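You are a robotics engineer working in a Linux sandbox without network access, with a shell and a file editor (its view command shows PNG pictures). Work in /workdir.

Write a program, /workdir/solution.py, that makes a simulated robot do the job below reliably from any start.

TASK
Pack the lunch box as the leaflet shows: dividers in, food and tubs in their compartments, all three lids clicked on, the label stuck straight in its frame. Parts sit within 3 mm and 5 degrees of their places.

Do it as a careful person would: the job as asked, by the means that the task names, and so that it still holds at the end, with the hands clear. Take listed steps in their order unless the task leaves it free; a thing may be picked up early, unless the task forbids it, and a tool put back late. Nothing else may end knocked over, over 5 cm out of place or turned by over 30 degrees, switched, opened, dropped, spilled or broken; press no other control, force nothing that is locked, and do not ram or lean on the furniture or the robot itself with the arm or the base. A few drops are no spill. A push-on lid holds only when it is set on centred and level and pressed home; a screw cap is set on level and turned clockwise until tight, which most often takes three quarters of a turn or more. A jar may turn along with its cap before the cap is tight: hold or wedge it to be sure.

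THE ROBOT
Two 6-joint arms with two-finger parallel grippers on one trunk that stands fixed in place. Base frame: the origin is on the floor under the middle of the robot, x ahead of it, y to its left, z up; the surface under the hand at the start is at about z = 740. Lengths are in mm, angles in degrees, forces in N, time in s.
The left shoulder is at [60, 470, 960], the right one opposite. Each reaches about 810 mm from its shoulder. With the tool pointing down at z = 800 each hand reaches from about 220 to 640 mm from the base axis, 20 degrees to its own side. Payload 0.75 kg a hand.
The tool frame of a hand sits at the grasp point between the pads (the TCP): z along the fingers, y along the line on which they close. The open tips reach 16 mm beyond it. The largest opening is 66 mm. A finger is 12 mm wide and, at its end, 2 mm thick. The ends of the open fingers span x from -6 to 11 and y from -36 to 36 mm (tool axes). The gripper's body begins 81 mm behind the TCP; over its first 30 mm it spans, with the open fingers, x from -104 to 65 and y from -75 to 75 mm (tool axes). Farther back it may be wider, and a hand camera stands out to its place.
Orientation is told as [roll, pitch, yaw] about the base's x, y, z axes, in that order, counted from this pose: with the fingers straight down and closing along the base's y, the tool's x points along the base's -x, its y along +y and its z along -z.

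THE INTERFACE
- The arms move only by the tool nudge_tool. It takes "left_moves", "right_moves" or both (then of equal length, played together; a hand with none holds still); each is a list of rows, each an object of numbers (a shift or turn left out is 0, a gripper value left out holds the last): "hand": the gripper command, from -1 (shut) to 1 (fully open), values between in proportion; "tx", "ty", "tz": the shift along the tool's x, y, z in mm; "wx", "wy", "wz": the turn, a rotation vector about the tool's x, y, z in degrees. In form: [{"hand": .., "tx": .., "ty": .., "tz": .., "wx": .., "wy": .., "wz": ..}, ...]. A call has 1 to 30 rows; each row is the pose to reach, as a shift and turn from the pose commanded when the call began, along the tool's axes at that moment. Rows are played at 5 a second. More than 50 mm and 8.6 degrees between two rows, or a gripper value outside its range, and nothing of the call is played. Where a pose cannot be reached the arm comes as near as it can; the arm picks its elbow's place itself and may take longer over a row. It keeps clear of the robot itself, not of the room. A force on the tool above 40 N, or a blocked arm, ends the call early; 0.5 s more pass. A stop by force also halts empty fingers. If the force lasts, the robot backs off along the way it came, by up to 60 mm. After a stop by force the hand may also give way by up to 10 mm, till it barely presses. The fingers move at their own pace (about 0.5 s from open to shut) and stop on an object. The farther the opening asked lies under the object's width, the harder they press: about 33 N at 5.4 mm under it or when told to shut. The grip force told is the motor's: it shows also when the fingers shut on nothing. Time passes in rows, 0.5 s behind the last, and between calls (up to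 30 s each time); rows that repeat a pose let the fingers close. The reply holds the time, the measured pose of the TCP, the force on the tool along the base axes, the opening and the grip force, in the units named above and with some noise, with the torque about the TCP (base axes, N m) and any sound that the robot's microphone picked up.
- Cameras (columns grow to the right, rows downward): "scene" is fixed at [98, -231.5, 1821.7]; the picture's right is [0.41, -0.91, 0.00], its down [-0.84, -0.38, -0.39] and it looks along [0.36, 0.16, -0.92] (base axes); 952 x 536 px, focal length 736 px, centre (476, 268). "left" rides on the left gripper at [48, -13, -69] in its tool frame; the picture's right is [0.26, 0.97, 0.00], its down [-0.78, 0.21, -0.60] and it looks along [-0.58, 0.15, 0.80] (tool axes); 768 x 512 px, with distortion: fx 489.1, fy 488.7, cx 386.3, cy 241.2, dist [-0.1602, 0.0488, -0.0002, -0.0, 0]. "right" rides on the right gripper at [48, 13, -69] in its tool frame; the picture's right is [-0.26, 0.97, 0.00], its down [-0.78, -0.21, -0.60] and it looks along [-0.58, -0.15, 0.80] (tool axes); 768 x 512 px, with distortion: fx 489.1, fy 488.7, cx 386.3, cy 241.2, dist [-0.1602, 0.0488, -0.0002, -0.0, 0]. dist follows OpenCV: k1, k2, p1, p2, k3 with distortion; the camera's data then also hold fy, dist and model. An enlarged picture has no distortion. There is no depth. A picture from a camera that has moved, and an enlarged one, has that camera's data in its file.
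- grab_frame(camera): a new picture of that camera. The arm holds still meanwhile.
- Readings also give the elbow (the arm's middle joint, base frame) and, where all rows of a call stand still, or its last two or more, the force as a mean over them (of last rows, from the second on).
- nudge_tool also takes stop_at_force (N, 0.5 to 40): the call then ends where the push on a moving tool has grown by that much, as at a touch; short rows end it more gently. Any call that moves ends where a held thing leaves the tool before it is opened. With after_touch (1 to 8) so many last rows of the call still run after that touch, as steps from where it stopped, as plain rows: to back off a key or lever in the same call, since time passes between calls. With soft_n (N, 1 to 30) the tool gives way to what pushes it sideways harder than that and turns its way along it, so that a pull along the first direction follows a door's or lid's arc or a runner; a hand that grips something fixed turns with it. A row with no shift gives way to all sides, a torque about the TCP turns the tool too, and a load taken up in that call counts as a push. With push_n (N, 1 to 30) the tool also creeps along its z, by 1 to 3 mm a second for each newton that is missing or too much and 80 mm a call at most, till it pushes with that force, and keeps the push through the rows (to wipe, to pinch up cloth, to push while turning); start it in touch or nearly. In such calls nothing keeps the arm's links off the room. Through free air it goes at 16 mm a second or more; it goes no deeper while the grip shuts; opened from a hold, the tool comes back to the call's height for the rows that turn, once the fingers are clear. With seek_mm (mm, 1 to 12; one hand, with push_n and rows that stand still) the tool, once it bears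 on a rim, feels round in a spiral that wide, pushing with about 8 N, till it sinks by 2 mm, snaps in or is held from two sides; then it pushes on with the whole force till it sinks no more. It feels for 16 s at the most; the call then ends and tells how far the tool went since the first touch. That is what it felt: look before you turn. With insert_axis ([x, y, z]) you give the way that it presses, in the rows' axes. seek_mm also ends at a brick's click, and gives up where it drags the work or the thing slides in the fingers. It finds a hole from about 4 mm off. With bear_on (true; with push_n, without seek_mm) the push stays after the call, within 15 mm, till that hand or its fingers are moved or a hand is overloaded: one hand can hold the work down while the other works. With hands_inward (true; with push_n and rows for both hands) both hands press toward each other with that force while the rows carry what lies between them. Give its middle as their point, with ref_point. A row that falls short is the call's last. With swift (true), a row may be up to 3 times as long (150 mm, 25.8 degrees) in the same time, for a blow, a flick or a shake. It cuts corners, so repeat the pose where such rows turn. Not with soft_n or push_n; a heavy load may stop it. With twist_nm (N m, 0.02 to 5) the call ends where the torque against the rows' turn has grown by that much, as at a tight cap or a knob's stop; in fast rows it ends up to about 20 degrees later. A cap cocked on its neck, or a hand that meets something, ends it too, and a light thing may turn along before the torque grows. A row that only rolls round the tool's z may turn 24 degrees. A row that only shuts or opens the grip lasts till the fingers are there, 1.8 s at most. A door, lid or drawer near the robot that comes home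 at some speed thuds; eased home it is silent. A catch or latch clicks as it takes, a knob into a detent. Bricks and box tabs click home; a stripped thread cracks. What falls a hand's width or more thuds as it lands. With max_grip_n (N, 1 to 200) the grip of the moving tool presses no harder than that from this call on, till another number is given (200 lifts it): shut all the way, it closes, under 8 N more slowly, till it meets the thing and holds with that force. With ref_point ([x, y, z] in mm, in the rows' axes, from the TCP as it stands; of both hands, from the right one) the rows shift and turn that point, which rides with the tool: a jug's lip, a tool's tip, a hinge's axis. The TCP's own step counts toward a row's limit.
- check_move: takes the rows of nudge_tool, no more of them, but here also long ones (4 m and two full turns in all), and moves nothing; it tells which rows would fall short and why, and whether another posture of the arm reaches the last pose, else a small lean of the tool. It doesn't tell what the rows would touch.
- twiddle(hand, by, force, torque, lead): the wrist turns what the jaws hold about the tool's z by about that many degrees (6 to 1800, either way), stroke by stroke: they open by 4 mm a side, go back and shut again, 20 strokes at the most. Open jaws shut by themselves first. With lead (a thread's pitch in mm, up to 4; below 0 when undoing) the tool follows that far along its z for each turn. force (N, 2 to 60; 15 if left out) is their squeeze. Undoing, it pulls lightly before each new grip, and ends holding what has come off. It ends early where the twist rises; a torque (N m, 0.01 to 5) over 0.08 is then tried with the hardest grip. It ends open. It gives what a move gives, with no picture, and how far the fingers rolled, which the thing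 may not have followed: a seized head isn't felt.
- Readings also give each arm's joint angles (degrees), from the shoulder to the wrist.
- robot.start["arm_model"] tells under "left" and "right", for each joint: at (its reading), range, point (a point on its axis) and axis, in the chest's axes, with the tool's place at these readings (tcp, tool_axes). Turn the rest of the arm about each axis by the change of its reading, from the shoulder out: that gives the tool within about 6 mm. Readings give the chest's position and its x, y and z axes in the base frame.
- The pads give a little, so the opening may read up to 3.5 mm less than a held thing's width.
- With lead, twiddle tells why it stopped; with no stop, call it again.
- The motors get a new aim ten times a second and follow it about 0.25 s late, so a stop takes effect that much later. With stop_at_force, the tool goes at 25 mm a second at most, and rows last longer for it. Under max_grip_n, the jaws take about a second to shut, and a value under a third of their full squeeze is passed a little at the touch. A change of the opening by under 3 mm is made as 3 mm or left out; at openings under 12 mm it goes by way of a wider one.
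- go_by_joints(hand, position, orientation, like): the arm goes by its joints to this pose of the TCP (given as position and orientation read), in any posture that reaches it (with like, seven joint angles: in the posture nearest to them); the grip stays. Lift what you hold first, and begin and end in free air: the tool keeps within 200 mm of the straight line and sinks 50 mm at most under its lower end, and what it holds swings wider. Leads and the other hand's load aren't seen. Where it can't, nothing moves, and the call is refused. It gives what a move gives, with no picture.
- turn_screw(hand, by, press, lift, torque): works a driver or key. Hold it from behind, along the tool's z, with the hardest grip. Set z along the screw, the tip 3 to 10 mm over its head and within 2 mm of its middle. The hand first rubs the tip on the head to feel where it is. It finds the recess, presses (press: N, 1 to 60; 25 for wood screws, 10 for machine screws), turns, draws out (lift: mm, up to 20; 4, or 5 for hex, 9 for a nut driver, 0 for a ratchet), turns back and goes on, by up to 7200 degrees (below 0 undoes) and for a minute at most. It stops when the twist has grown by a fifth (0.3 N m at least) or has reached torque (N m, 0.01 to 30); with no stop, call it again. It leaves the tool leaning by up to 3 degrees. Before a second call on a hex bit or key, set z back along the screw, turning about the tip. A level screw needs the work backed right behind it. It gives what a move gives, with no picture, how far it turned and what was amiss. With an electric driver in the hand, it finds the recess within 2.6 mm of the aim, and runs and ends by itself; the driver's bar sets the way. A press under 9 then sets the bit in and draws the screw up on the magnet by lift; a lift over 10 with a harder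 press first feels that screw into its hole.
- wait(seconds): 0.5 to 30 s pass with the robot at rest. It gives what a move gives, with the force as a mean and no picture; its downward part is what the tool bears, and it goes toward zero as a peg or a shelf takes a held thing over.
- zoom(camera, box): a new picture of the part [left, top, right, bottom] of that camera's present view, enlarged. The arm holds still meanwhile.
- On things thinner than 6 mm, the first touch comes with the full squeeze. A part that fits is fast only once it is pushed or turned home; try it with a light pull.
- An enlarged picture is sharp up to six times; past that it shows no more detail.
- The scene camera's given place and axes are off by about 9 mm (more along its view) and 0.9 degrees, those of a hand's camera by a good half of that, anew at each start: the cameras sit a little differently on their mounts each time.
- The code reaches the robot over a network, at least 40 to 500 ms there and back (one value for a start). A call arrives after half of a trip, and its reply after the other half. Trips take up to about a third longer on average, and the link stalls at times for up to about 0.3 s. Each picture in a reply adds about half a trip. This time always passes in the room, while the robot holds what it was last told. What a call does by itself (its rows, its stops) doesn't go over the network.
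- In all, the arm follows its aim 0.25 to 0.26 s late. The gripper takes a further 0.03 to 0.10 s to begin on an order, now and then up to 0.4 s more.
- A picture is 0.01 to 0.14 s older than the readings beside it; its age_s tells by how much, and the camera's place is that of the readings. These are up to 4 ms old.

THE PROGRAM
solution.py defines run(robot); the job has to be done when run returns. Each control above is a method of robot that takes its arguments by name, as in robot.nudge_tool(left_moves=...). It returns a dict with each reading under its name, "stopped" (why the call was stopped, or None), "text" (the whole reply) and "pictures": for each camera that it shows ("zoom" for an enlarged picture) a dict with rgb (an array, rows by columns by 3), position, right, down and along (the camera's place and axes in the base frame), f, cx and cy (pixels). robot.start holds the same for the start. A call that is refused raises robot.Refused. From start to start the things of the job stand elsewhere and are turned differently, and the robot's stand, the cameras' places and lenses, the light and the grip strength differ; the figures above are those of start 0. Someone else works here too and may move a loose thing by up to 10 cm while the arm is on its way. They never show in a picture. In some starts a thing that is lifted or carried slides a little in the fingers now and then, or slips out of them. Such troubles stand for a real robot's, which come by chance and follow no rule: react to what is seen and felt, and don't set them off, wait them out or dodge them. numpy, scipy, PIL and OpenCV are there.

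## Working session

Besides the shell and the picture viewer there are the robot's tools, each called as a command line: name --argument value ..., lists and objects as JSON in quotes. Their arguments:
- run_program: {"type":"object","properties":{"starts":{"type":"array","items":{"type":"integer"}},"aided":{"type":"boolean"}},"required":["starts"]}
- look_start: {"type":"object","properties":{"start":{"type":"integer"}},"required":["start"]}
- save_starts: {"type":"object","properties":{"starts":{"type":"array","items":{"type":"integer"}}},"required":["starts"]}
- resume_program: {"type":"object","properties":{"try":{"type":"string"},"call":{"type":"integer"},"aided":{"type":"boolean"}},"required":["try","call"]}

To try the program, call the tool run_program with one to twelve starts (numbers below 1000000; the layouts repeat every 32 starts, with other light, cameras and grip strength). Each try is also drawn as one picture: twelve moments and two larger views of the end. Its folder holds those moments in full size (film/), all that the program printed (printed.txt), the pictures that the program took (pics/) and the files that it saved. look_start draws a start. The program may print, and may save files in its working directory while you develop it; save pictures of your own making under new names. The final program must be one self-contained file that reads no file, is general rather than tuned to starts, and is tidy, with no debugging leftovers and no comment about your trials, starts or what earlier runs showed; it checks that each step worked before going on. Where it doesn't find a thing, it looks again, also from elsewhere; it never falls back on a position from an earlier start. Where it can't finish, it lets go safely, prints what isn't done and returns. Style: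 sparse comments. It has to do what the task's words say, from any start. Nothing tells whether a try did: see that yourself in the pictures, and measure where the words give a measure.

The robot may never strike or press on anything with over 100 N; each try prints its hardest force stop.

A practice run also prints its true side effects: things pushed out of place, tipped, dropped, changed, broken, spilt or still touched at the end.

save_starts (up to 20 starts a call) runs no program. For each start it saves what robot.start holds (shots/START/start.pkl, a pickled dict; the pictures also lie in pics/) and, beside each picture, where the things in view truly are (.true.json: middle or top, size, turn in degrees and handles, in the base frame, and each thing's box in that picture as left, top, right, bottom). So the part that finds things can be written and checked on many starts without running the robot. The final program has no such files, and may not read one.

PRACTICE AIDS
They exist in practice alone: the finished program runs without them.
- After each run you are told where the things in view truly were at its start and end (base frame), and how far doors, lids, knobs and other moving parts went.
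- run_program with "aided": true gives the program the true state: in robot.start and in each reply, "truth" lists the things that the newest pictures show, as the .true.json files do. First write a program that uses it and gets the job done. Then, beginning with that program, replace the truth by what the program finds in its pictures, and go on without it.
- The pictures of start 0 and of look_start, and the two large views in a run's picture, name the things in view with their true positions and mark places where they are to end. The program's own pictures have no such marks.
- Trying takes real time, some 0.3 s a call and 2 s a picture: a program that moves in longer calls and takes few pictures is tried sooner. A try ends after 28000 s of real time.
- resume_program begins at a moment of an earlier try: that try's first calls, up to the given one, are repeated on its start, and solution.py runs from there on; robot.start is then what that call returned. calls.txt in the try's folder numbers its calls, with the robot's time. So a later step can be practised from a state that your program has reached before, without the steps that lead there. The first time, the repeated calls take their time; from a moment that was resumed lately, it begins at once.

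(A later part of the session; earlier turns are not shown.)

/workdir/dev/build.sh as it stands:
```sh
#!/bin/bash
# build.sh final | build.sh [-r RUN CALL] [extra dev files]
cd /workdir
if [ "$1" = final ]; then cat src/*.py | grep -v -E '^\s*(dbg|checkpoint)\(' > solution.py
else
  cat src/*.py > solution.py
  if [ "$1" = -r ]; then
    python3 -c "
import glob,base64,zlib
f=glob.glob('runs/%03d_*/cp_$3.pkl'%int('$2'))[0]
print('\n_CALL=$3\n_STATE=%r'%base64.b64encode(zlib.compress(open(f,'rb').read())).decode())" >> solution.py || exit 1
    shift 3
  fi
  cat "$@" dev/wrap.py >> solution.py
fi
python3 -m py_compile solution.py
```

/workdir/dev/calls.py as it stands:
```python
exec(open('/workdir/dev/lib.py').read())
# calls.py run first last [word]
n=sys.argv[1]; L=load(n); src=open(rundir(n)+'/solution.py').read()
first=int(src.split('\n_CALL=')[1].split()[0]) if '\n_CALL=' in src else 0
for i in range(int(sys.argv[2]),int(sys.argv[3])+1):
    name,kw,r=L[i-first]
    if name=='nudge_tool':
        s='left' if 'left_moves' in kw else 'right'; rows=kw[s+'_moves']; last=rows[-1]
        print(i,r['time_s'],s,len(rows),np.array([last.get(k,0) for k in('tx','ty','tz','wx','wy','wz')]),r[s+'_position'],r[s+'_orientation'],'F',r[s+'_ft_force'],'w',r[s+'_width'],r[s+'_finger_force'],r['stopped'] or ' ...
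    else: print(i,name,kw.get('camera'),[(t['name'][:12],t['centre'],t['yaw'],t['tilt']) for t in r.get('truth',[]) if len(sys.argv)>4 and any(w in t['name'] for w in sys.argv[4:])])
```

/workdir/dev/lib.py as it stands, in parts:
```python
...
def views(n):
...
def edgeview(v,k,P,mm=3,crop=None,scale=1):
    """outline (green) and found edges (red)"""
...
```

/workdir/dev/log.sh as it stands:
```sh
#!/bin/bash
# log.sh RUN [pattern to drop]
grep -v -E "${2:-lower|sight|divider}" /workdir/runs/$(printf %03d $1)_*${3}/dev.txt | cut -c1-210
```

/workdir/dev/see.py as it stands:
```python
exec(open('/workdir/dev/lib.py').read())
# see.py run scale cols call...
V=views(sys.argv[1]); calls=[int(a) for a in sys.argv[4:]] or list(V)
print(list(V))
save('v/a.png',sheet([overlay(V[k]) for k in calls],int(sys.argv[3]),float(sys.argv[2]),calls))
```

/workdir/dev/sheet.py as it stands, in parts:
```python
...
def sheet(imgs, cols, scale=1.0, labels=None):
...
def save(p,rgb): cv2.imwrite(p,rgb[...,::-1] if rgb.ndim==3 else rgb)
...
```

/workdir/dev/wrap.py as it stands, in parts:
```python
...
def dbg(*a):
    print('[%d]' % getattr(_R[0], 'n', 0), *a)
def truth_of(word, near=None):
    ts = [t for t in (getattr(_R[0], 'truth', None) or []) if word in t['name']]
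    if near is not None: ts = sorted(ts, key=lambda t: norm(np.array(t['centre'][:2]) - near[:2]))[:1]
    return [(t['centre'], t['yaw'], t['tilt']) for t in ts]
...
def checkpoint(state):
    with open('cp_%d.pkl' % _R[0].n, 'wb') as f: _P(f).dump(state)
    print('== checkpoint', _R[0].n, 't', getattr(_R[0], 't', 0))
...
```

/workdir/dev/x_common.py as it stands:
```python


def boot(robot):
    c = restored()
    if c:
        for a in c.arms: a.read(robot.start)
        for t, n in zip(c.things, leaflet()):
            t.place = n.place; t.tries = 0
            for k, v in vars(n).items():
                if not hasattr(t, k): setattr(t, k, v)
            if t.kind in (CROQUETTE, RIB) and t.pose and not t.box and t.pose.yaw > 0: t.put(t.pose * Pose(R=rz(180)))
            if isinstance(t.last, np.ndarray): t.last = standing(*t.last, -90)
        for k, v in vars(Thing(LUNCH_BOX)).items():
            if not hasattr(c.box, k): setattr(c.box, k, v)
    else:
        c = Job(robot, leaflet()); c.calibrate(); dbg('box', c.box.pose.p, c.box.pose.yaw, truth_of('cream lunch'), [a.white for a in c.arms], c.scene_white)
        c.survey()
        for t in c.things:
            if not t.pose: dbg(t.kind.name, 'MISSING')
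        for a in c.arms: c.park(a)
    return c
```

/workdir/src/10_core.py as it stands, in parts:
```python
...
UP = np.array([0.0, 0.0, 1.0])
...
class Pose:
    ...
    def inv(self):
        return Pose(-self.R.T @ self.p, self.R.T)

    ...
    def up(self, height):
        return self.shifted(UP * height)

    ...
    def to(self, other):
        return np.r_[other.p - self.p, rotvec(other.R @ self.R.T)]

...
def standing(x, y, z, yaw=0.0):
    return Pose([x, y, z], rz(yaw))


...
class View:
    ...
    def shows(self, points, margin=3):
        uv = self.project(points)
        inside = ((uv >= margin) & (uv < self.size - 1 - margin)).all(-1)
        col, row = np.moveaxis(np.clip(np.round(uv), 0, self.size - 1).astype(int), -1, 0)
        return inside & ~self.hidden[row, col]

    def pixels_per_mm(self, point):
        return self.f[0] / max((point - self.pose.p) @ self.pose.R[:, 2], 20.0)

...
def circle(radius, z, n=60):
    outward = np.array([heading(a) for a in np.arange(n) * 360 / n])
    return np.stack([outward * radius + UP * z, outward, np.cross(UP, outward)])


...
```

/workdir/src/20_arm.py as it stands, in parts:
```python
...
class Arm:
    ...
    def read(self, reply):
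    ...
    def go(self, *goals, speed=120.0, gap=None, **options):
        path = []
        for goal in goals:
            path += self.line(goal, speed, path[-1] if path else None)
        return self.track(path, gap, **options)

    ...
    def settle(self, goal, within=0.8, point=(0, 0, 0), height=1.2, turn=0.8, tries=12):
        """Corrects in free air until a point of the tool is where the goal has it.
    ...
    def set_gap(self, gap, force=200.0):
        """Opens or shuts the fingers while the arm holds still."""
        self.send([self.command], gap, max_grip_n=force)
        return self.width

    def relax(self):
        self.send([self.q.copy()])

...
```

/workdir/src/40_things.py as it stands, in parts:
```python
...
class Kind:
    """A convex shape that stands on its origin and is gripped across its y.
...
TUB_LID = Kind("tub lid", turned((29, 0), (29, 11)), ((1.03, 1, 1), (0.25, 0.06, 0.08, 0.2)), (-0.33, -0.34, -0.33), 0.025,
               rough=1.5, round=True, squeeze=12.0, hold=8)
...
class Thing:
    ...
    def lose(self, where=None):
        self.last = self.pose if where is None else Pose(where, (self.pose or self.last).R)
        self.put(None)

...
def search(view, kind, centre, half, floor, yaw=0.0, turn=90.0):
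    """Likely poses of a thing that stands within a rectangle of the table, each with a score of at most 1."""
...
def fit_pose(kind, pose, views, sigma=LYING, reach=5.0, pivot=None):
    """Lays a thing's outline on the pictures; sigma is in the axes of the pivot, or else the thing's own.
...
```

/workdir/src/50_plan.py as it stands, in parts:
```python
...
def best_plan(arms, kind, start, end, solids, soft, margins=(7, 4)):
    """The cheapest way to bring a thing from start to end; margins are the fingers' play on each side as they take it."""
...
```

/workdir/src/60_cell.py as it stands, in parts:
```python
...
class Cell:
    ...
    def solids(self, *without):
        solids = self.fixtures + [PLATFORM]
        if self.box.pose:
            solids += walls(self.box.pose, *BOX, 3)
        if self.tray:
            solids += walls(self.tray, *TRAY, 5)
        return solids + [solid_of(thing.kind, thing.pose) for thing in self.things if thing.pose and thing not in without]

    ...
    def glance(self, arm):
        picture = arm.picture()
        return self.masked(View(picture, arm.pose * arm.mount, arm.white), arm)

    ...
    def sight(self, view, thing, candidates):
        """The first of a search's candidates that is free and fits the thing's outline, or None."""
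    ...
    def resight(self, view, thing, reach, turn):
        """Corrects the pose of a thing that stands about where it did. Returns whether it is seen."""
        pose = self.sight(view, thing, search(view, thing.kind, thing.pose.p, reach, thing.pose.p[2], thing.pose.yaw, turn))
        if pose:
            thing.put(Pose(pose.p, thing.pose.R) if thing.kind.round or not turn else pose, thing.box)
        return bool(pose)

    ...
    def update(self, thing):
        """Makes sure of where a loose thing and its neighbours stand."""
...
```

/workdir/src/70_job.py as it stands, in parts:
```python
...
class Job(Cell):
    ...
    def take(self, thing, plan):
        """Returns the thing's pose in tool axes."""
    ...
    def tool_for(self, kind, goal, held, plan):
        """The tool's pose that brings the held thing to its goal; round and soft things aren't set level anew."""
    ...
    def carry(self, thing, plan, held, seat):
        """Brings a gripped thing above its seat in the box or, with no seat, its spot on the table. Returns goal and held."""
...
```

```bash
cd /workdir; dev/log.sh 22 "xxx"
```

```text
== checkpoint 133 t 0
[134]       sight radish tub [484.46 237.17 740.  ] -0.0 score 0.71 fit 1.00 vis 1.00 like 0.96 [([486.0, 236.0, 755.0], 91.0, 0)]
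[134]       sight sauce tub [588.04 237.95 740.  ] -0.0 score 0.84 fit 1.00 vis 1.00 like 0.93 [([589.0, 236.0, 755.0], -17.0, 0)]
[135] radish tub left relay cost 1.0 lean 10 [356.  -4. 740.] [28.9  36.03 95.39  0.33 38.44 -1.41] [58.13 48.11 71.25  0.43 50.5  -2.17]
[137]    mishap the radish tub isn't where it was
== checkpoint 138 t 332.7
[139]       sight radish tub [501.17 302.4  740.  ] -0.0 score 0.75 fit 1.00 vis 1.00 like 0.97 [([503.0, 301.0, 755.0], 92.0, 0)]
[140]       sight radish tub [501.24 302.47 740.  ] -0.0 score 0.66 fit 1.00 vis 1.00 like 0.97 [([503.0, 301.0, 755.0], 92.0, 0)]
[140]       sight sauce tub [588.04 237.95 740.  ] -0.0 score 0.84 fit 1.00 vis 1.00 like 0.93 [([589.0, 236.0, 755.0], -17.0, 0)]
[141] radish tub left relay cost 1.1 lean 10 [354.  -4. 740.] [22.59 34.65 98.13 -6.14 37.97 27.03] [60.16 48.71 70.04 -6.26 52.57 33.49]
[143]       sight radish tub [505.38 303.29 740.  ] 0.0 score 0.62 fit 1.00 vis 1.00 like 0.93 [([503.0, 301.0, 755.0], 92.0, 0)]
[143]    spot [4.15 0.82 0.  ]
[145]       lower [-0.88  1.28 -1.47  0.09  0.33 -0.3 ] [ 0.2 -0.8  2.6]
[147]    grip [ 2.41  0.81  0.13  0.19 -0.17 -0.28] width 47.4 force 7.1
[149]       lower [ 2.29 -0.02 -2.21  0.42 -0.45 -0.  ] [ 0.3 -1.   4.8]
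[153]    release [ 1.79  1.68  0.79  0.59 -0.54 -0.17] [ 1.3 -2.2 -3.9]
== checkpoint 156 t 370.7
[157]       sight rice roll [340.1   84.52 744.  ] 0.0 score 0.68 fit 1.00 vis 1.00 like 0.62 [([340.0, 83.0, 755.0], -85.0, 0)]
[157]       sight radish tub [353.72  -2.44 740.  ] -0.0 score 0.80 fit 1.00 vis 1.00 like 0.87 [([353.0, -4.0, 755.0], 62.0, 0)]
[157]       sight tub lid [452.16  29.7  740.  ] -0.0 score 0.55 fit 0.87 vis 1.00 like 0.73 [([452.0, 28.0, 745.0], -165.0, 0)]
[157] radish tub right boxed cost 1.5 lean 0 [ 313.1  -179.84  744.  ] [56.96 54.34 58.01  1.42 69.39 -0.01] [ 47.99  27.08 111.13   1.42  43.53   1.84]
[159]       sight radish tub [353.92  -1.66 740.  ] -0.0 score 0.29 fit 1.00 vis 1.00 like 0.13 [([353.0, -4.0, 755.0], 62.0, 0)]
[159]    spot [0.2  0.77 0.  ]
[161]       lower [-0.31 -1.26 -1.74 -0.42  0.01  0.13] [1.1 1.  1.9]
[165]    grip [-0.42 -0.18  0.66 -0.09  0.15  0.02] width 47.6 force 6.1
[167]       sight box [ 355.96 -176.69  740.  ] -85.8 score 0.66 fit 0.97 vis 0.59 like 1.00 [([353.0, -178.0, 765.0], -86.0, 0)]
[168]    in hand [ 0.79  0.14 -1.91 -0.   -0.   -0.  ] fit 1.01 vis 0.70 [ 312.81 -180.71  807.41] -41.1 0.5 [([311.0, -181.0, 821.0], 51.0, 1)]
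[171]       lower [ 0.86  0.61 -0.48  0.3  -0.24 -0.18] [ 1.1 -0.5  2.3]
[172]       lower [-1.13 -0.75 -0.33 -0.11  0.06 -0.14] [-0.3 -1.7  1.5]
[173]       lower [ 0.61  1.47  1.65  0.36 -0.32 -0.1 ] [0.6 0.5 1.9]
[175]    release [-0.44  0.32  1.97 -0.15  0.16 -0.21] [-2.7 -2.6  0.2]
[178]       sight box [ 355.98 -176.71  740.  ] -85.8 score 0.91 fit 1.00 vis 1.00 like 1.00 [([353.0, -178.0, 765.0], -86.0, 0)]
[178]    lies long divider False [0.12 0.39] -0.0 ('true', array([ 0., -0., -0.]), 0, 0)
[178]       sight short divider [ 353.6 -135.9  743. ] 4.1 score 0.41 fit 0.99 vis 1.00 like 0.24 [([351.0, -137.0, 764.0], -176.0, 0)]
[178]    lies short divider True [-0.87  0.61] -0.1 ('true', array([-1.,  1.,  0.]), 0, 0)
[178]       sight short divider [ 359.48 -217.43  743.  ] 4.0 score 0.39 fit 0.95 vis 1.00 like 0.25 [([356.0, -219.0, 764.0], -176.0, 0)]
[178]    lies short divider True [0.87 0.52] -0.2 ('true', array([ 1.1, -0. , -0. ]), 0, 0)
[178]       sight radish tub [ 313.67 -179.79  744.  ] -0.0 score 0.73 fit 1.00 vis 1.00 like 0.91 [([311.0, -181.0, 759.0], 51.0, 0)]
[178]    lies radish tub True [-0.01  0.58] 45.0 ('true', array([-0.1,  0.9, -0. ]), -43, 0)
== checkpoint 178 t 411.5
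[179]       sight sauce tub [588.07 237.91 740.  ] -0.0 score 0.84 fit 1.00 vis 1.00 like 0.92 [([589.0, 236.0, 755.0], -17.0, 0)]
[180]       sight long divider [ 318.57 -138.15  746.  ] -175.9 score 0.35 fit 0.71 vis 1.00 like 0.38 [([351.0, -137.0, 764.0], -176.0, 0)]
[181] sauce tub left relay cost 1.6 lean 10 [354.  -4. 740.] [23.58 51.76 63.94  1.37 54.24 -7.17] [58.32 47.91 71.65  0.39 50.3  -1.96]
[183]       sight sauce tub [592.11 237.35 740.  ] 0.0 score 0.75 fit 1.00 vis 1.00 like 0.98 [([589.0, 236.0, 755.0], -17.0, 0)]
[183]    spot [ 4.04 -0.56  0.  ]
[185]       lower [-0.67  0.48 -1.56  0.05  0.13  0.05] [ 1.7 -0.1  2.2]
[187]    grip [ 1.72 -0.5   0.94 -0.11 -0.35  0.07] width 46.9 force 5.1
[189]       lower [-0.1   0.12 -1.44  0.07  0.16  0.04] [-4.1  4.6  1.7]
[197]    release [ 0.61  0.53  0.56  0.63 -0.2  -0.15] [-1.   1.1 -2.7]
== checkpoint 200 t 464.1
[201]       sight rice roll [340.1   84.52 744.  ] 0.0 score 0.69 fit 1.00 vis 1.00 like 0.62 [([340.0, 83.0, 755.0], -85.0, 0)]
[201]       sight sauce tub [355.43  -1.09 740.  ] -0.0 score 0.81 fit 1.00 vis 1.00 like 0.83 [([354.0, -2.0, 755.0], -48.0, 0)]
[201]       sight tub lid [452.15  29.71 740.  ] -0.0 score 0.55 fit 0.90 vis 1.00 like 0.72 [([452.0, 28.0, 745.0], -165.0, 0)]
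[201] sauce tub right boxed cost 3.1 lean 0 [ 318.94 -259.63  744.  ] [ 56.96  54.51  57.06   1.42  70.17 -15.01] [ 38.27  20.32 123.25   1.42  38.18  -7.89]
[203]       sight sauce tub [355.42  -0.45 740.  ] -0.0 score 0.65 fit 1.00 vis 1.00 like 0.71 [([354.0, -2.0, 755.0], -48.0, 0)]
[203]    spot [-0.01  0.64  0.  ]
[205]       lower [ 0.48  1.06 -2.52  0.03 -0.04 -0.09] [0.7 1.3 1.5]
[209]    grip [-0.09 -0.46  1.67 -0.06 -0.01 -0.09] width 48.1 force 5.5
[211]       sight box [ 355.99 -176.61  740.  ] -85.8 score 0.70 fit 0.98 vis 0.67 like 1.00 [([353.0, -178.0, 765.0], -86.0, 0)]
[212]    in hand [ 1.24 -0.07 -1.24 -0.   -0.    0.  ] fit 0.87 vis 0.75 [ 317.8  -259.6   806.04] -56.3 0.7 [([314.0, -261.0, 821.0], -74.0, 1)]
[214]       lower [ 0.21 -0.71  0.72 -0.01 -0.15  0.14] [ 1.1 -0.4  1.5]
[215]       lower [-1.21  0.72  0.93  0.23  0.09 -0.23] [-0.2 -0.6  1.2]
[216]       lower [-0.91 -0.05  0.12  0.05  0.05  0.01] [-0.4  1.6  1.6]
[217]       lower [-0.07 -1.98  0.62 -0.07  0.21 -0.16] [-1.  -0.4  1.9]
[226]    release [-1.1   0.84  1.04 -0.03 -0.77  1.78] [ 5.   2.8 -5.1]
[229]       sight box [ 355.99 -176.68  740.  ] -85.8 score 0.91 fit 1.00 vis 1.00 like 1.00 [([353.0, -178.0, 765.0], -86.0, 0)]
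[229]    lies long divider False [-41.18 -34.49] 90.0 ('true', array([ 0., -0., -0.]), 0, 0)
[229]       sight short divider [ 353.63 -135.87  743.  ] 4.1 score 0.41 fit 0.99 vis 1.00 like 0.24 [([351.0, -137.0, 764.0], -176.0, 0)]
[229]    lies short divider True [-0.87  0.62] -0.1 ('true', array([-1.,  1.,  0.]), 0, 0)
[229]       sight short divider [ 359.48 -217.41  743.  ] 4.0 score 0.39 fit 0.95 vis 1.00 like 0.24 [([356.0, -219.0, 764.0], -176.0, 0)]
[229]    lies short divider True [0.87 0.52] -0.2 ('true', array([ 1.1,  0. , -0. ]), 0, 0)
[229]       sight radish tub [ 313.69 -179.8   744.  ] -0.0 score 0.73 fit 1.00 vis 1.00 like 0.89 [([311.0, -181.0, 759.0], 51.0, 0)]
[229]    lies radish tub True [0.02 0.58] 45.0 ('true', array([-0.1,  0.9, -0. ]), -43, 0)
[229]       sight sauce tub [ 318.18 -259.33  744.  ] -0.0 score 0.81 fit 1.00 vis 1.00 like 0.90 [([315.0, -260.0, 759.0], -71.0, 0)]
[229]    lies sauce tub True [-0.33 -0.73] 30.0 ('true', array([-1. , -0.9, -0. ]), 15, 0)
== checkpoint 229 t 513.8
real 166 s, cpu 13 s, sim 513.8
```

View /workdir/runs/022_start2/film.png

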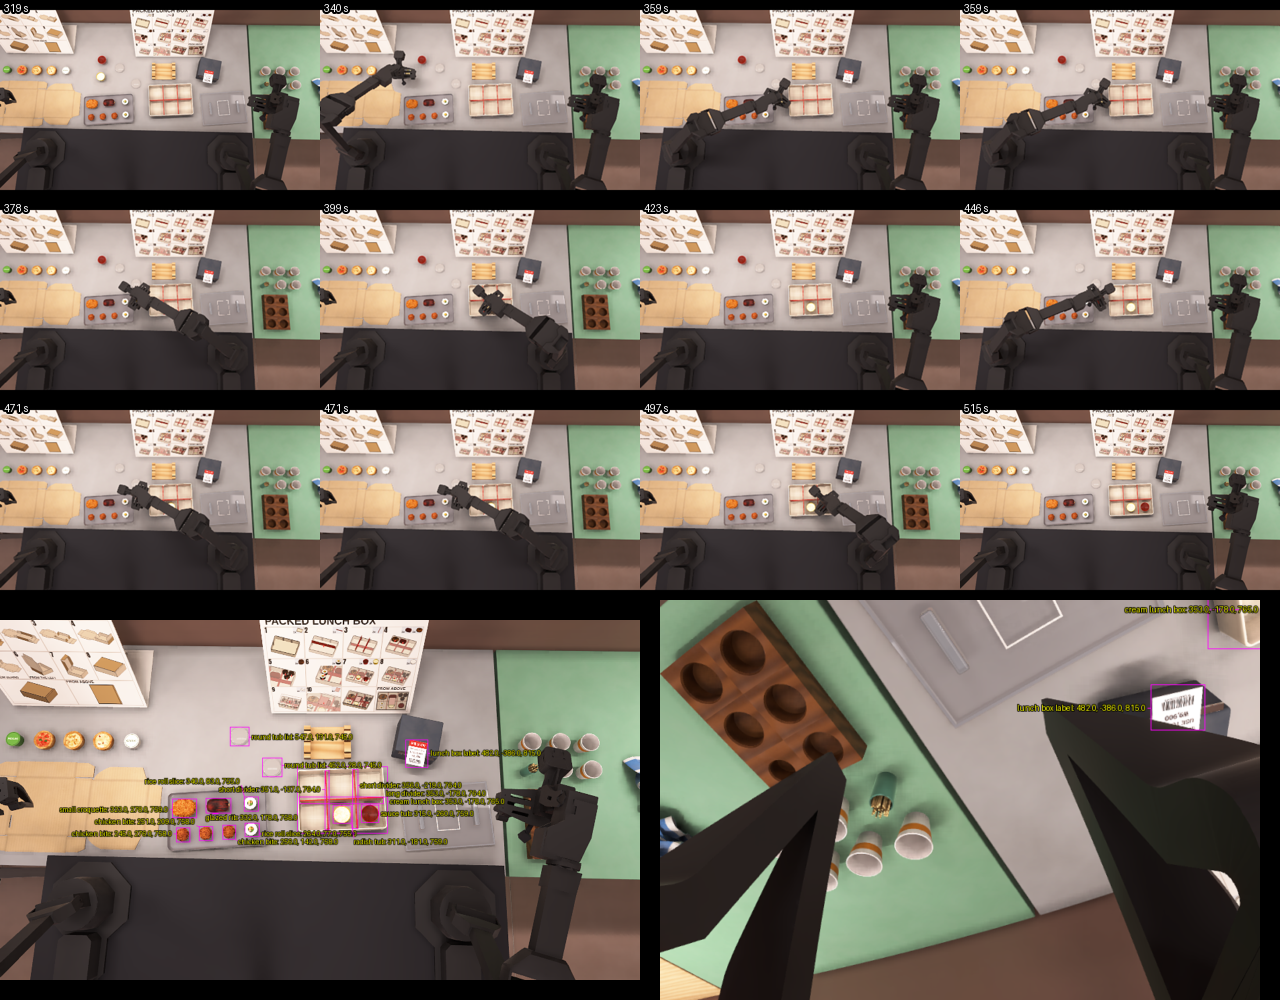

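```bash
cd /workdir; python3 - <<'E'
p='src/60_cell.py'; s=open(p).read()
s=s.replace('''        pose = self.sight(view, thing, search(view, thing.kind, thing.pose.p, reach, thing.pose.p[2], thing.pose.yaw, turn))
''','''        slotted = thing.box and isinstance(thing.kind, Divider)
        pose = self.sight(view, thing, [(1, thing.pose)] if slotted else
                          search(view, thing.kind, thing.pose.p, reach, thing.pose.p[2], thing.pose.yaw, turn))
''')
open(p,'w').write(s)
E
cat > dev/x_lid.py <<'E'


def run(robot):
    c = boot(robot)
    for t in c.things[:3]: t.box, t.seat = c.box, t.place
    lid, tub = c.things[12], c.things[10]
    c.update(lid)
    lid.place = tub.seat.up(24)
    goal = c.box.pose * lid.place
    plan = best_plan(c.arms, lid.kind, lid.pose, goal, c.solids(lid), c.leaflet)
    arm = plan.arm
    dbg(arm.side, plan.cost, plan.taking.tilt, plan.gap)
    held = c.take(lid, plan)
    seat = c.box.pose.inv() * plan.end
    lid.lose()
    goal, held = c.carry(lid, plan, held, seat)
    tool = c.tool_for(lid.kind, goal, held, plan)
    mid = held(UP * 5)
    arm.go(tool.up(12), speed=50); arm.settle(tool.up(12), 0.6, mid, 1.2, 1.0)
    c.glance(arm); dbg(truth_of('round tub', goal.p), truth_of('radish'))
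    checkpoint((c, plan, held, tool))
    for z in (8, 5, 2, -1, -4, -8):
        arm.go(tool.up(z), speed=20, free=False)
        c.glance(arm); dbg(z, tool.to(arm.pose), arm.force, truth_of('round tub', goal.p), truth_of('radish'))
    arm.relax()
    arm.set_gap(66)
    c.glance(arm); dbg('open', tool.to(arm.pose), arm.force, truth_of('round tub', goal.p), truth_of('radish'))
    arm.go(tool.up(40)); c.glance(arm)
    checkpoint((c, plan, held, tool))
E
dev/build.sh -r 22 229 dev/x_common.py dev/x_lid.py && echo ok
```

```text
ok
```

resume_program --try "runs/022_start2" --call 229 --aided true

```text
start 2: the program ran to its end; ended at 523 s after 3 calls; force stops 0; side effects: none; picture: runs/023_start2/film.png
truly, at the start (base frame, mm): cream lunch box middle [348.0, -179.0, 765.0], turned -86.0 degrees; long divider middle [564.0, -134.0, 766.0], turned -89.0 degrees; short divider middle [494.0, -136.0, 766.0], turned -89.0 degrees; short divider middle [529.0, -135.0, 766.0], turned -89.0 degrees; small croquette middle [323.0, 278.0, 759.0], turned -85.0 degrees; glazed rib middle [332.0, 178.0, 758.0], turned -85.0 degrees; rice roll slice middle [340.0, 83.0, 755.0], turned -85.0 degrees; rice roll slice middle [264.0, 77.0, 755.0], turned -85.0 degrees; chicken bite middle [245.0, 276.0, 758.0], turned -85.0 degrees; chicken bite middle [251.0, 209.0, 758.0], turned -85.0 degrees; chicken bite middle [256.0, 142.0, 758.0], turned -85.0 degrees; radish tub middle [486.0, 236.0, 755.0], turned 91.0 degrees; sauce tub middle [589.0, 236.0, 755.0], turned -17.0 degrees; lunch box label middle [482.0, -386.0, 815.0], turned -101.0 degrees; round tub lid middle [452.0, 28.0, 745.0], turned -165.0 degrees; round tub lid middle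 [547.0, 131.0, 745.0], turned 150.0 degrees
truly, at the end (base frame, mm): cream lunch box middle [353.0, -178.0, 765.0], turned -86.0 degrees; long divider middle [353.0, -178.0, 764.0], turned -86.0 degrees; short divider middle [356.0, -219.0, 764.0], turned -176.0 degrees; short divider middle [351.0, -137.0, 764.0], turned -176.0 degrees; small croquette middle [323.0, 278.0, 759.0], turned -85.0 degrees; glazed rib middle [332.0, 178.0, 758.0], turned -85.0 degrees; rice roll slice middle [340.0, 83.0, 755.0], turned -85.0 degrees; rice roll slice middle [264.0, 77.0, 755.0], turned -85.0 degrees; chicken bite middle [245.0, 276.0, 758.0], turned -85.0 degrees; chicken bite middle [251.0, 209.0, 758.0], turned -85.0 degrees; chicken bite middle [256.0, 142.0, 758.0], turned -85.0 degrees; radish tub middle [311.0, -181.0, 759.0], turned 51.0 degrees; sauce tub middle [315.0, -260.0, 759.0], turned -71.0 degrees; lunch box label middle [482.0, -386.0, 815.0], turned -101.0 degrees; round tub lid middle [452.0, 28.0, 745.0], turned -165.0 degrees; round tub lid middle [547.0, 131.0, 745.0], turned 150.0 degrees
ution.py", line 1633, in run
    held = c.take(lid, plan)
  File "solution.py", line 1411, in take
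    self.spot(arm, thing)
    ~~~~~~~~~^^^^^^^^^^^^
  File "solution.py", line 1396, in spot
    raise Mishap("the %s isn't where it was" % kind.name)
<run_path>.Mishap: the tub lid isn't where it was
```

```bash
cd /workdir; dev/log.sh 23 "xxx"
```

```text
[230]       sight tub lid [546.63 132.93 740.  ] -0.0 score 0.73 fit 0.93 vis 1.00 like 0.95 [([547.0, 131.0, 745.0], 150.0, 0)]
[230] left 30.73953160829692 150.0 66.0
Traceback (most recent call last):
  File "solution.py", line 1704, in run
    _R[0] = _Log(robot); _run(_R[0])
                         ~~~~^^^^^^^
  File "solution.py", line 1633, in run
    held = c.take(lid, plan)
  File "solution.py", line 1411, in take
    self.spot(arm, thing)
    ~~~~~~~~~^^^^^^^^^^^^
  File "solution.py", line 1396, in spot
    raise Mishap("the %s isn't where it was" % kind.name)
<run_path>.Mishap: the tub lid isn't where it was
real 7 s, cpu 1 s, sim 522.5
```

```bash
cd /workdir; python3 dev/see.py 23 0.8 2 230 232; python3 dev/calls.py 23 230 232 round
```

```text
[230, 232]
230 zoom scene [('round tub li', [452.0, 28.0, 745.0], -165.0, 0), ('round tub li', [547.0, 131.0, 745.0], 150.0, 0)]
231 522.5 left 30 [-145.69 -438.64  296.16   29.58   16.46 -116.24] [537.7, 142.9, 780.8] [0.1, 29.2, 135.7] F [0.5, -0.1, 2.4] w 64.9 0.2  
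232 grab_frame left [('round tub li', [452.0, 28.0, 745.0], -165.0, 0), ('round tub li', [547.0, 131.0, 745.0], 150.0, 0)]
```

View /workdir/v/a.png

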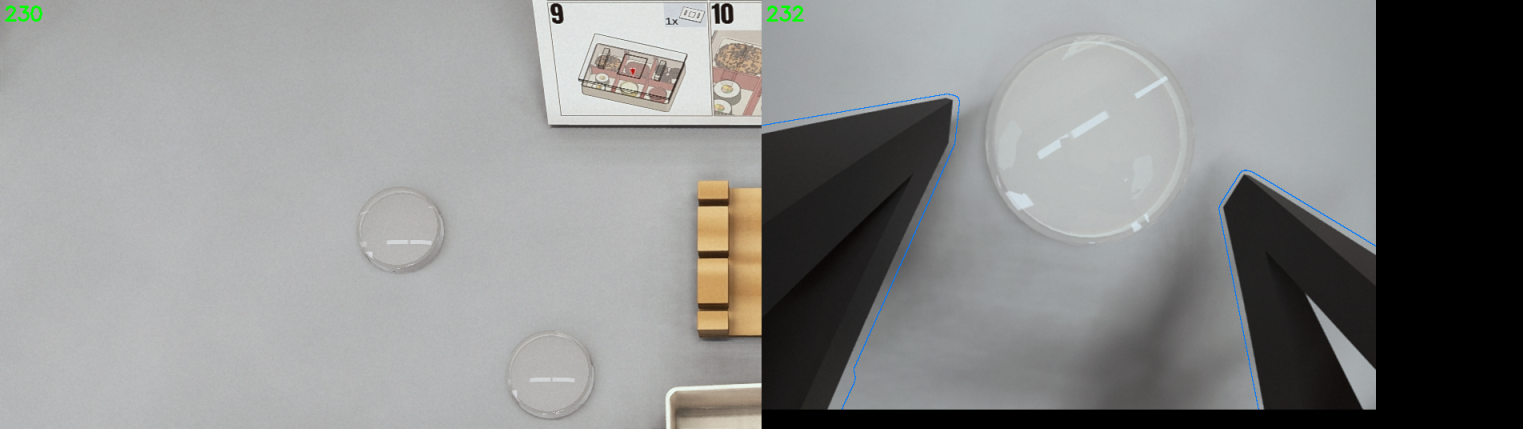

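```bash
cd /workdir; ls runs; cat dev/sheet.py; cat dev/t_fit.py dev/t_search.py dev/surv.py | head -120
```

```text
003_start0
004_start0
005_start0
005_start12
005_start3
006_start3
007_start2
008_start2
009_start2
010_start2
011_start2
012_start13
012_start2
012_start25
013_start2
014_start2
015_start2
016_start2
017_start2
018_start2
019_start2
020_start0
020_start13
020_start5
021_start2
022_start2
023_start2
import pickle, numpy as np, cv2, sys
def sheet(imgs, cols, scale=1.0, labels=None):
    h=max(i.shape[0] for i in imgs); w=max(i.shape[1] for i in imgs)
    rows=(len(imgs)+cols-1)//cols
    out=np.zeros((rows*h,cols*w,3),np.uint8)
    for k,i in enumerate(imgs):
        if i.ndim==2: i=np.dstack([i]*3)
        i=np.ascontiguousarray(i)
        if labels: cv2.putText(i,str(labels[k]),(5,25),0,0.8,(0,255,0),2)
        out[(k//cols)*h:(k//cols)*h+i.shape[0],(k%cols)*w:(k%cols)*w+i.shape[1]]=i
    return cv2.resize(out,None,fx=scale,fy=scale,interpolation=cv2.INTER_AREA)
def save(p,rgb): cv2.imwrite(p,rgb[...,::-1] if rgb.ndim==3 else rgb)
if __name__=='__main__':
    for g in range(4):
        ims=[pickle.load(open(f'shots/{s}/start.pkl','rb'))['pictures']['scene']['rgb'].copy() for s in range(g*8,g*8+8)]
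        save(f'v/scenes{g}.png',sheet(ims,2,0.8,list(range(g*8,g*8+8))))
exec(open('/workdir/dev/lib.py').read())
W={'croq':CROQUETTE,'rib':RIB,'bite':BITE,'roll':ROLL,'radish':RADISH,'sauce':SAUCE,'round tub':TUB_LID}
def pose_of(t,k,off=(0,0)): return standing(t['centre'][0]+off[0],t['centre'][1]+off[1],t['foot_top_z'][0],t['yaw'])
def offset(v):
    """local frame offset from rolls or box"""
    o=[]
    for t in v.truth:
        k=ROLL if 'roll' in t['name'] else LUNCH_BOX if 'cream' in t['name'] else None
        if k and t['foot_top_z'][0]<746:
            P=pose_of(t,k); 
            if not v.shows(P(k.marks[0])).mean()>0.5: continue
            Q,f,vis=fit_pose(k,P,[v],reach=7)
            if f>0.85: o.append((P.p[:2],(Q.p-P.p)[:2]))
    return o
def cases(word,runs):
    out=[]
    for n,calls in runs:
        V=views(n)
        for c in calls or list(V):
            v=V[c]
            ts=[t for t in v.truth if word in t['name'] and t['foot_top_z'][0]<746 and v.shows(pose_of(t,None)(W[word].hull)).mean()>0.6]
            if not ts or v.pixels_per_mm(np.array(ts[0]['centre']))<1.2: continue
            o=offset(v) if 'zoom' in v.name else []
            for t in ts:
                off=min(o,key=lambda e:norm(e[0]-t['centre'][:2]))[1] if o else None
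                out.append((n,c,v,t,off))
    return out
def test(word,C,show=True):
    k=W[word]; E=[]
    for n,c,v,t,off in C:
        P=pose_of(t,k,(0,0) if off is None else off)
        Q,f,vis=fit_pose(k,P.nudged(np.array([1.5,-1,0,0,0,5])),[v],reach=4)
        e=np.r_[(Q.p-P.p)@P.R[:,:2],wrap(Q.yaw-P.yaw,180)*(not k.round)]
        if show: print(n,c,v.name[:5],'off',off,'err',e,'fit %.2f vis %.2f'%(f,vis))
        E.append(np.r_[e,off is not None])
    E=np.array(E); s=E[:,3]>0
    print(word,'scene mean',E[s,:3].mean(0),'sd',E[s,:3].std(0),'hand yaw',E[~s,2])
if __name__=='__main__':
    R=[('020_start0',[5]),('020_start5',[5]),('020_start13',[5]),('014',[60]),('019',[140,143,157,159,175,178,198,220,243,246,265])]
    for w in sys.argv[1:]: test(w,cases(w,R))
exec(open('/workdir/dev/lib.py').read())
import time
NAMES={'long divider':LONG,'short divider':SHORT,'small croquette':CROQUETTE,'glazed rib':RIB,'chicken bite':BITE,'rice roll slice':ROLL,'radish tub':RADISH,'sauce tub':SAUCE,'round tub lid':TUB_LID,'lunch box label':LABEL}
def one(s):
    st=start(s); p=st['pictures']['scene']; T=truth(s); b=[t for t in T if t['name'].endswith('lunch box')][0]
    box=standing(*b['centre'][:2],TABLE,b['yaw']); v=View(p,true_scene(s)); v=View(p,v.pose,table_tint(v,box))
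    dark=cv2.dilate(cv2.morphologyEx((v.rgb.max(2)<0.45*v.brightness).astype(np.uint8)&(np.ptp(v.rgb,axis=2)<15),cv2.MORPH_OPEN,np.ones((3,3))),np.ones((3,3)))>0
    out={}
    for n,k in [e for e in list(NAMES.items())+[('big',BIG_LID)] if any(a in e[0] for a in sys.argv[1:])]:
        ts=[t for t in T if t['name']==n]; floor=ts[0]['foot_top_z'][0] if ts else (815 if k is LABEL else 740)
        c,h,y=box.p[:2]+[195,330],np.array([225,230.]),range(0,180,10)
        if k in (CROQUETTE,RIB,BITE,ROLL): c,h=box.p[:2]+[-40,365],np.array([150,195.])
        if k in (LONG,SHORT): c,h,y=box.p[:2]+[200,0],np.array([150,170.]),range(50,130,2)
        if k in (LABEL,BIG_LID): c,h,y=box.p[:2]+[180 if k is LABEL else -10,-290],np.array([90,110.]),range(0,180,4)
        t0=time.time(); F=search(v,k,c,h,floor,y); dt=time.time()-t0
        good=[]
        for t in ts:
            P=standing(*t['centre'][:2],floor,t['yaw']); vis=1-np.nanmean(v.sample(dark.astype(np.float32),v.project(P(k.hull))))
            near=[(sc,q) for sc,q in F if norm(q.p-P.p)<24]
            if vis>0.8 or k is LABEL: good.append((round(near[0][0],2) if near else 0, round(k.likeness(v,near[0][1]),2) if near else 0,s))
        bad=[(round(sc,2),s,(q.p[:2]-box.p[:2]).round().tolist()) for sc,q in F if all(norm(q.p[:2]-t['centre'][:2])>24 for t in ts)][:1]
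        if k is BIG_LID: good=[(round(F[0][0],2),0,s)] if F else []; bad=[(round(sc,2),s,(q.p[:2]-box.p[:2]).round().tolist()) for sc,q in F if norm(q.p-F[0][1].p)>20][:1]; out['where']=([(s,(F[0][1].p[:2]-box.p[:2]).round().tolist(),round(F[0][1].yaw))] if F else [],[],0)
        out[n]=(good,bad,dt)
    return out
from multiprocessing import Pool
cv2.setNumThreads(1)
with Pool(2) as P: O=P.map(one,range(32))
for n in O[0]:
    g=sorted(sum((o[n][0] for o in O),[])); b=sorted(sum((o[n][1] for o in O),[]),reverse=True)
    f=lambda x:str(x).replace('np.float64','').replace('np.float32','').replace('(','').replace(')','').replace(' ','')
    if n=='where': print(g); continue
    print(n,len(g),'t %.1f'%O[0][n][2],'med',g[len(g)//2][0],'low',[f(x) for x in g[:8]],'\n    false',[f(x) for x in b[:5]])
exec(open('/workdir/dev/lib.py').read())
R=Replay('007'); arms=[Arm(R,'right'),Arm(R,'left')]; A=dict(zip(('right','left'),arms))
if os.path.exists('/workdir/dev/cal007.pkl'):
    x=pickle.load(open('/workdir/dev/cal007.pkl','rb')); cal=Calibration(arms,standing(356,-188,TABLE,-85)); cal.apply(x)
else:
    shots={'left':[],'right':[]}
    for i,(name,kw,r) in enumerate(R.L):
        if 'left_position' in r:
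            for a in arms: a.read(r)
        if name=='grab_frame' and kw['camera'] in A:
            a=A[kw['camera']]; p=R.get(i)['pictures'][a.side]
            q=a.told_joints(told_pose(p)*a.told_mount.inv(),a.q)[0]
            if len(shots[a.side])<7: shots[a.side].append((q,p,a.width))
    cal=Calibration(arms,standing(356,-188,TABLE,-85))
    sf=cal.see_fingers
    for a in arms:
        cal.see_fingers=lambda arm,pics: sf(arm,[p for _,p,w in shots[arm.side] if w>65])
        print(cal.fit(a,[s[:2] for s in shots[a.side]]))
    pickle.dump(cal.x,open('/workdir/dev/cal007.pkl','wb'))
V={}
for s in pickle.load(open('/workdir/runs/007_start2/shots.pkl','rb')):
    if s[1] is None: continue
    a=A['left' if s[0][:4] in ('radi','roun','tray','grip') else 'right']
    q=a.told_joints(told_pose(s[1])*a.told_mount.inv(),np.zeros(6))[0]
    V[s[0]]=View(s[1],a.forward(q)*a.mount)
    if len(s)>3: V[s[0]].tool=Pose(*s[3])
def tri(obs):
    M=np.zeros((3,3)); b=np.zeros(3)
    for t,uv in obs:
        d=V[t].rays(np.array(uv,float)); P=np.eye(3)-np.outer(d,d); M+=P; b+=P@V[t].pose.p
    X=np.linalg.solve(M,b); return X,[round(norm(V[t].project(X)-uv),1) for t,uv in obs]
```

```bash
cd /workdir; cat > /tmp/a.py <<'E'
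exec(open('/workdir/dev/lib.py').read())
V=views(23); v=V[232]; im=np.clip((v.rgb-120)*3,0,255).astype(np.uint8)[20:330,250:570]
a=cv2.resize(im,None,fx=2.5,fy=2.5,interpolation=cv2.INTER_CUBIC)
v=V[230]; im=np.clip((v.rgb-120)*3,0,255).astype(np.uint8)[222:352,438:568]
b=cv2.resize(im,(775,775),interpolation=cv2.INTER_CUBIC)
save('v/a.png',np.hstack([a,b]))
E
python3 /tmp/a.py
```

```text
(no output)
```

View /workdir/v/a.png

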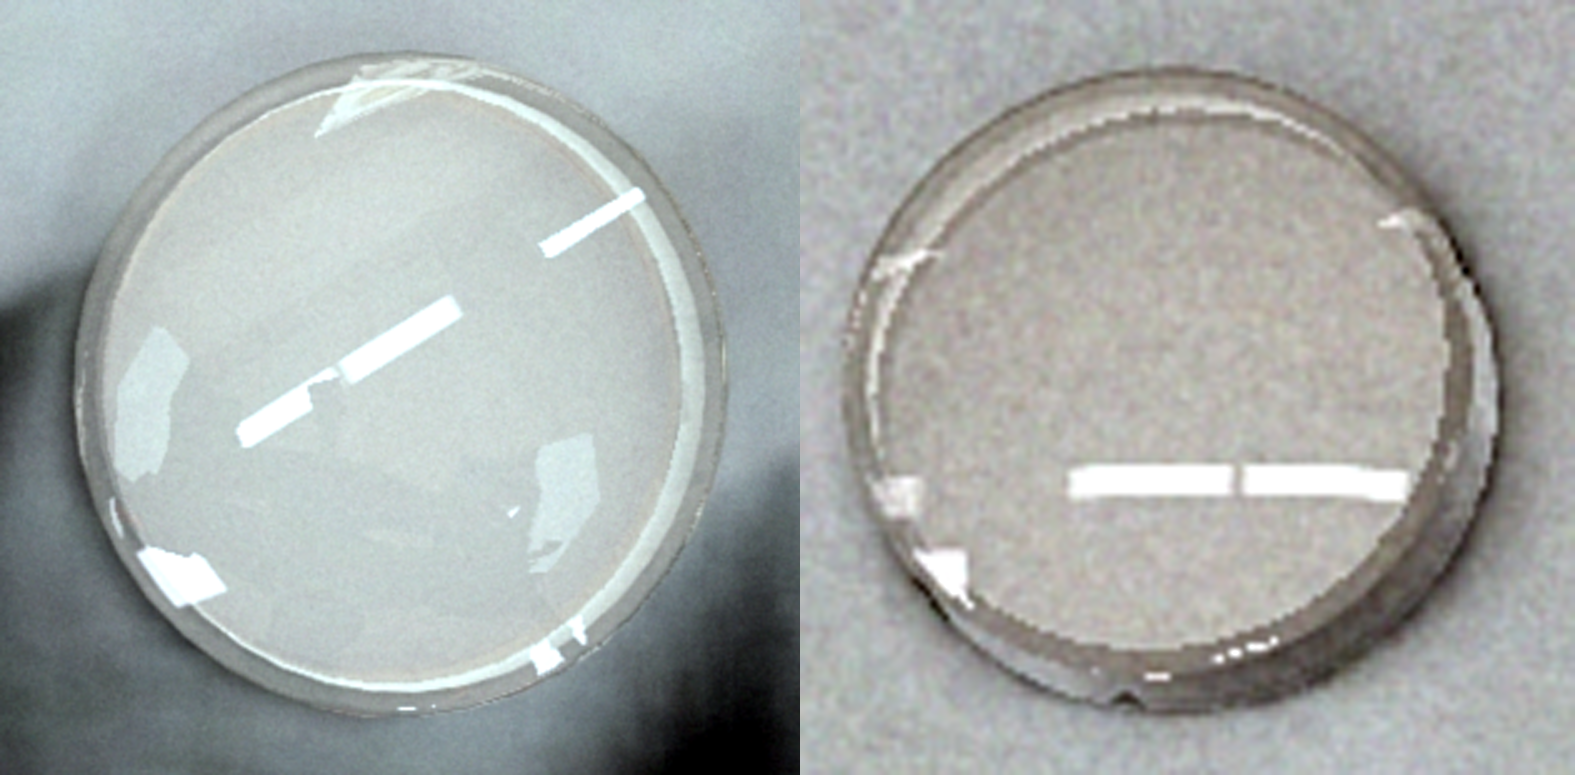

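```bash
cd /workdir; cat > dev/t_lid.py <<'E'
exec(open('/workdir/dev/lib.py').read())
def cases():
    out=[]
    for n in ('012_start13','012_start25','014','020_start0','020_start5','020_start13','022','023'):
        try: V=views(n)
        except Exception as e: print(n,e); continue
        for c in list(V):
            v=V[c]
            for t in v.truth or []:
                if 'round tub' in t['name']:
                    P=standing(*t['centre'][:2],740)
                    if v.shows(P(TUB_LID.hull)).mean()>0.8 and v.pixels_per_mm(P.p)>1.0: out.append((n,c,v,P))
    return out
if __name__=='__main__':
    C=cases(); ims=[]
    for r,z in ((26.4,10),):
        K=Kind('x',TUB_LID.hull,None,(0.33,0.34,0.33),0.05,circle(r,z,100),round=True)
        W=Kind('x',TUB_LID.hull,None,(1,0,-1),0.04,None,rough=1.5,round=True)
        for n,c,v,P in C:
            row=[]
            for k in (K,W,TUB_LID):
                F=search(v,k,P.p,25,740)
                Q,f,vis=fit_pose(k,F[0][1],[v],reach=2.5) if F else (P,0,0)
                row.append('%.2f %s f%.2f'%(F[0][0] if F else 0,(Q.p-P.p)[:2],f))
                if k is K: ims.append(edgeview(v,k,Q,1.5,crop=260))
            print(n,c,v.name[:5],'%.1f'%v.pixels_per_mm(P.p),*row,sep=' | ')
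    save('v/a.png',sheet(ims[::max(1,len(ims)//18)][:18],6))
E
python3 dev/t_lid.py
```

```text
012_start25 | 4 | zooms | 1.1 | 0.62 [20.66 -0.36] f0.70 | 0.37 [21.11  1.02] f0.23 | 0.43 [21.31  1.27] f0.90
012_start25 | 59 | zooms | 1.1 | 0.62 [20.66 -0.27] f0.71 | 0.37 [20.52  1.64] f0.17 | 0.44 [21.23  1.46] f0.95
012_start25 | 61 | zooms | 1.1 | 0.62 [ 4.57 -0.02] f0.70 | 0.45 [4.31 0.16] f0.33 | 0.51 [5.09 0.12] f0.84
012_start25 | 61 | zooms | 1.0 | 0.45 [4.68 1.41] f0.73 | 0.54 [5.35 1.2 ] f0.71 | 0.72 [5.56 0.98] f0.87
012_start25 | 62 | zooms | 1.2 | 0.62 [ 4.34 -0.04] f0.68 | 0.46 [4.32 0.07] f0.33 | 0.52 [5.09 0.03] f0.85
012_start25 | 62 | zooms | 1.1 | 0.45 [4.81 1.09] f0.67 | 0.52 [5.36 1.24] f0.67 | 0.70 [5.6  0.94] f0.86
012_start25 | 63 | zooms | 1.3 | 0.46 [4.95 0.86] f0.59 | 0.53 [5.44 1.39] f0.66 | 0.71 [5.37 1.16] f0.82
014 | 4 | zooms | 1.6 | 0.56 [ 10.48 -12.27] f0.56 | 0.33 [  9.81 -11.51] f0.22 | 0.12 [ 10.72 -11.85] f0.91
014 | 58 | zooms | 1.6 | 0.56 [ 10.45 -12.3 ] f0.60 | 0.49 [ 10.31 -11.96] f0.37 | 0.60 [ 10.75 -11.86] f0.94
014 | 59 | zooms | 1.6 | 0.54 [1.01 2.46] f0.86 | 0.43 [-0.33  1.76] f0.30 | 0.55 [0.19 1.69] f0.89
014 | 60 | zooms | 1.4 | 0.58 [1.36 2.43] f0.82 | 0.47 [0.09 1.82] f0.35 | 0.56 [0.26 1.72] f0.92
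014 | 61 | zooms | 1.0 | 0.57 [1.11 3.05] f0.88 | 0.45 [0.06 1.85] f0.31 | 0.60 [0.31 1.79] f0.90
014 | 61 | zooms | 1.0 | 0.59 [0.45 2.74] f0.86 | 0.44 [0.25 2.25] f0.25 | 0.70 [-0.11  1.88] f0.99
014 | 62 | zooms | 1.1 | 0.53 [1.34 2.72] f0.82 | 0.44 [0.2  1.75] f0.18 | 0.61 [0.45 1.69] f0.94
014 | 62 | zooms | 1.1 | 0.56 [0.57 2.76] f0.87 | 0.42 [-0.15  1.75] f0.30 | 0.69 [-0.03  1.85] f0.97
014 | 134 | zooms | 1.4 | 0.58 [1.25 2.51] f0.84 | 0.47 [-0.04  1.74] f0.35 | 0.56 [0.2 1.8] f0.92
014 | 134 | zooms | 1.4 | 0.58 [1.23 3.01] f0.66 | 0.41 [0.24 1.82] f0.41 | 0.58 [0.07 1.95] f0.97
020_start0 | 5 | zooms | 1.3 | 0.61 [-1.7   0.15] f0.75 | 0.52 [-0.92  0.05] f0.53 | 0.65 [-0.65 -0.47] f0.86
020_start5 | 5 | zooms | 1.2 | 0.70 [ 1.5  -0.52] f0.70 | 0.46 [ 1.85 -0.45] f0.42 | 0.50 [ 1.96 -0.7 ] f0.89
020_start5 | 5 | zooms | 1.2 | 0.69 [ 2.19 -0.51] f0.74 | 0.47 [ 2.78 -0.79] f0.56 | 0.49 [ 2.83 -0.81] f0.91
022 | 134 | zooms | 1.9 | 0.53 [-0.06  2.69] f0.50 | 0.42 [-0.25  1.29] f0.14 | 0.57 [0.13 1.82] f0.88
022 | 134 | zooms | 1.9 | 0.56 [-0.68  1.77] f0.61 | 0.45 [-0.88  1.56] f0.24 | 0.70 [-0.35  1.94] f0.94
022 | 135 | zooms | 1.4 | 0.58 [1.28 2.45] f0.84 | 0.48 [0.11 1.82] f0.39 | 0.55 [0.24 1.8 ] f0.94
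022 | 135 | zooms | 1.4 | 0.58 [1.15 3.01] f0.71 | 0.39 [0.12 1.75] f0.30 | 0.57 [0.11 1.9 ] f0.96
022 | 139 | zooms | 1.6 | 0.53 [1.   2.43] f0.87 | 0.44 [-0.22  1.56] f0.18 | 0.60 [0.19 1.72] f0.93
022 | 139 | zooms | 1.6 | 0.56 [-0.6   1.82] f0.62 | 0.44 [-0.57  1.84] f0.27 | 0.69 [-0.3   1.89] f0.94
022 | 140 | zooms | 1.9 | 0.57 [-0.72  1.81] f0.66 | 0.45 [-0.69  1.62] f0.23 | 0.71 [-0.36  1.93] f0.96
022 | 141 | zooms | 1.4 | 0.58 [1.33 2.38] f0.85 | 0.47 [0.06 1.72] f0.29 | 0.53 [0.19 1.8 ] f0.90
022 | 141 | zooms | 1.4 | 0.57 [1.11 3.05] f0.70 | 0.40 [0.12 1.74] f0.37 | 0.56 [0.06 1.94] f0.95
022 | 157 | zooms | 1.9 | 0.56 [-0.1   2.66] f0.57 | 0.48 [-0.15  1.47] f0.23 | 0.54 [0.16 1.7 ] f0.87
022 | 179 | zooms | 1.9 | 0.56 [-0.73  1.74] f0.63 | 0.45 [-0.8   1.51] f0.29 | 0.71 [-0.36  1.89] f0.92
022 | 181 | zooms | 1.4 | 0.59 [1.32 2.4 ] f0.82 | 0.47 [0.24 1.69] f0.27 | 0.55 [0.26 1.8 ] f0.94
022 | 181 | zooms | 1.4 | 0.56 [1.13 2.87] f0.75 | 0.41 [-0.15  1.75] f0.36 | 0.55 [0.12 1.92] f0.99
022 | 201 | zooms | 1.9 | 0.57 [0.9  2.39] f0.90 | 0.49 [-0.02  1.5 ] f0.28 | 0.54 [0.15 1.71] f0.90
023 | 230 | zooms | 1.9 | 0.52 [0.87 2.36] f0.87 | 0.44 [-0.42  1.45] f0.08 | 0.61 [0.14 1.75] f0.89
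023 | 230 | zooms | 1.9 | 0.53 [-0.7   1.75] f0.62 | 0.44 [-1.03  1.58] f0.22 | 0.71 [-0.37  1.93] f0.93
023 | 232 | leftl | 4.4 | 0.73 [1.58 2.12] f0.99 | 0.37 [1.82 3.09] f0.17 | 0.00 [0. 0.] f0.00
```

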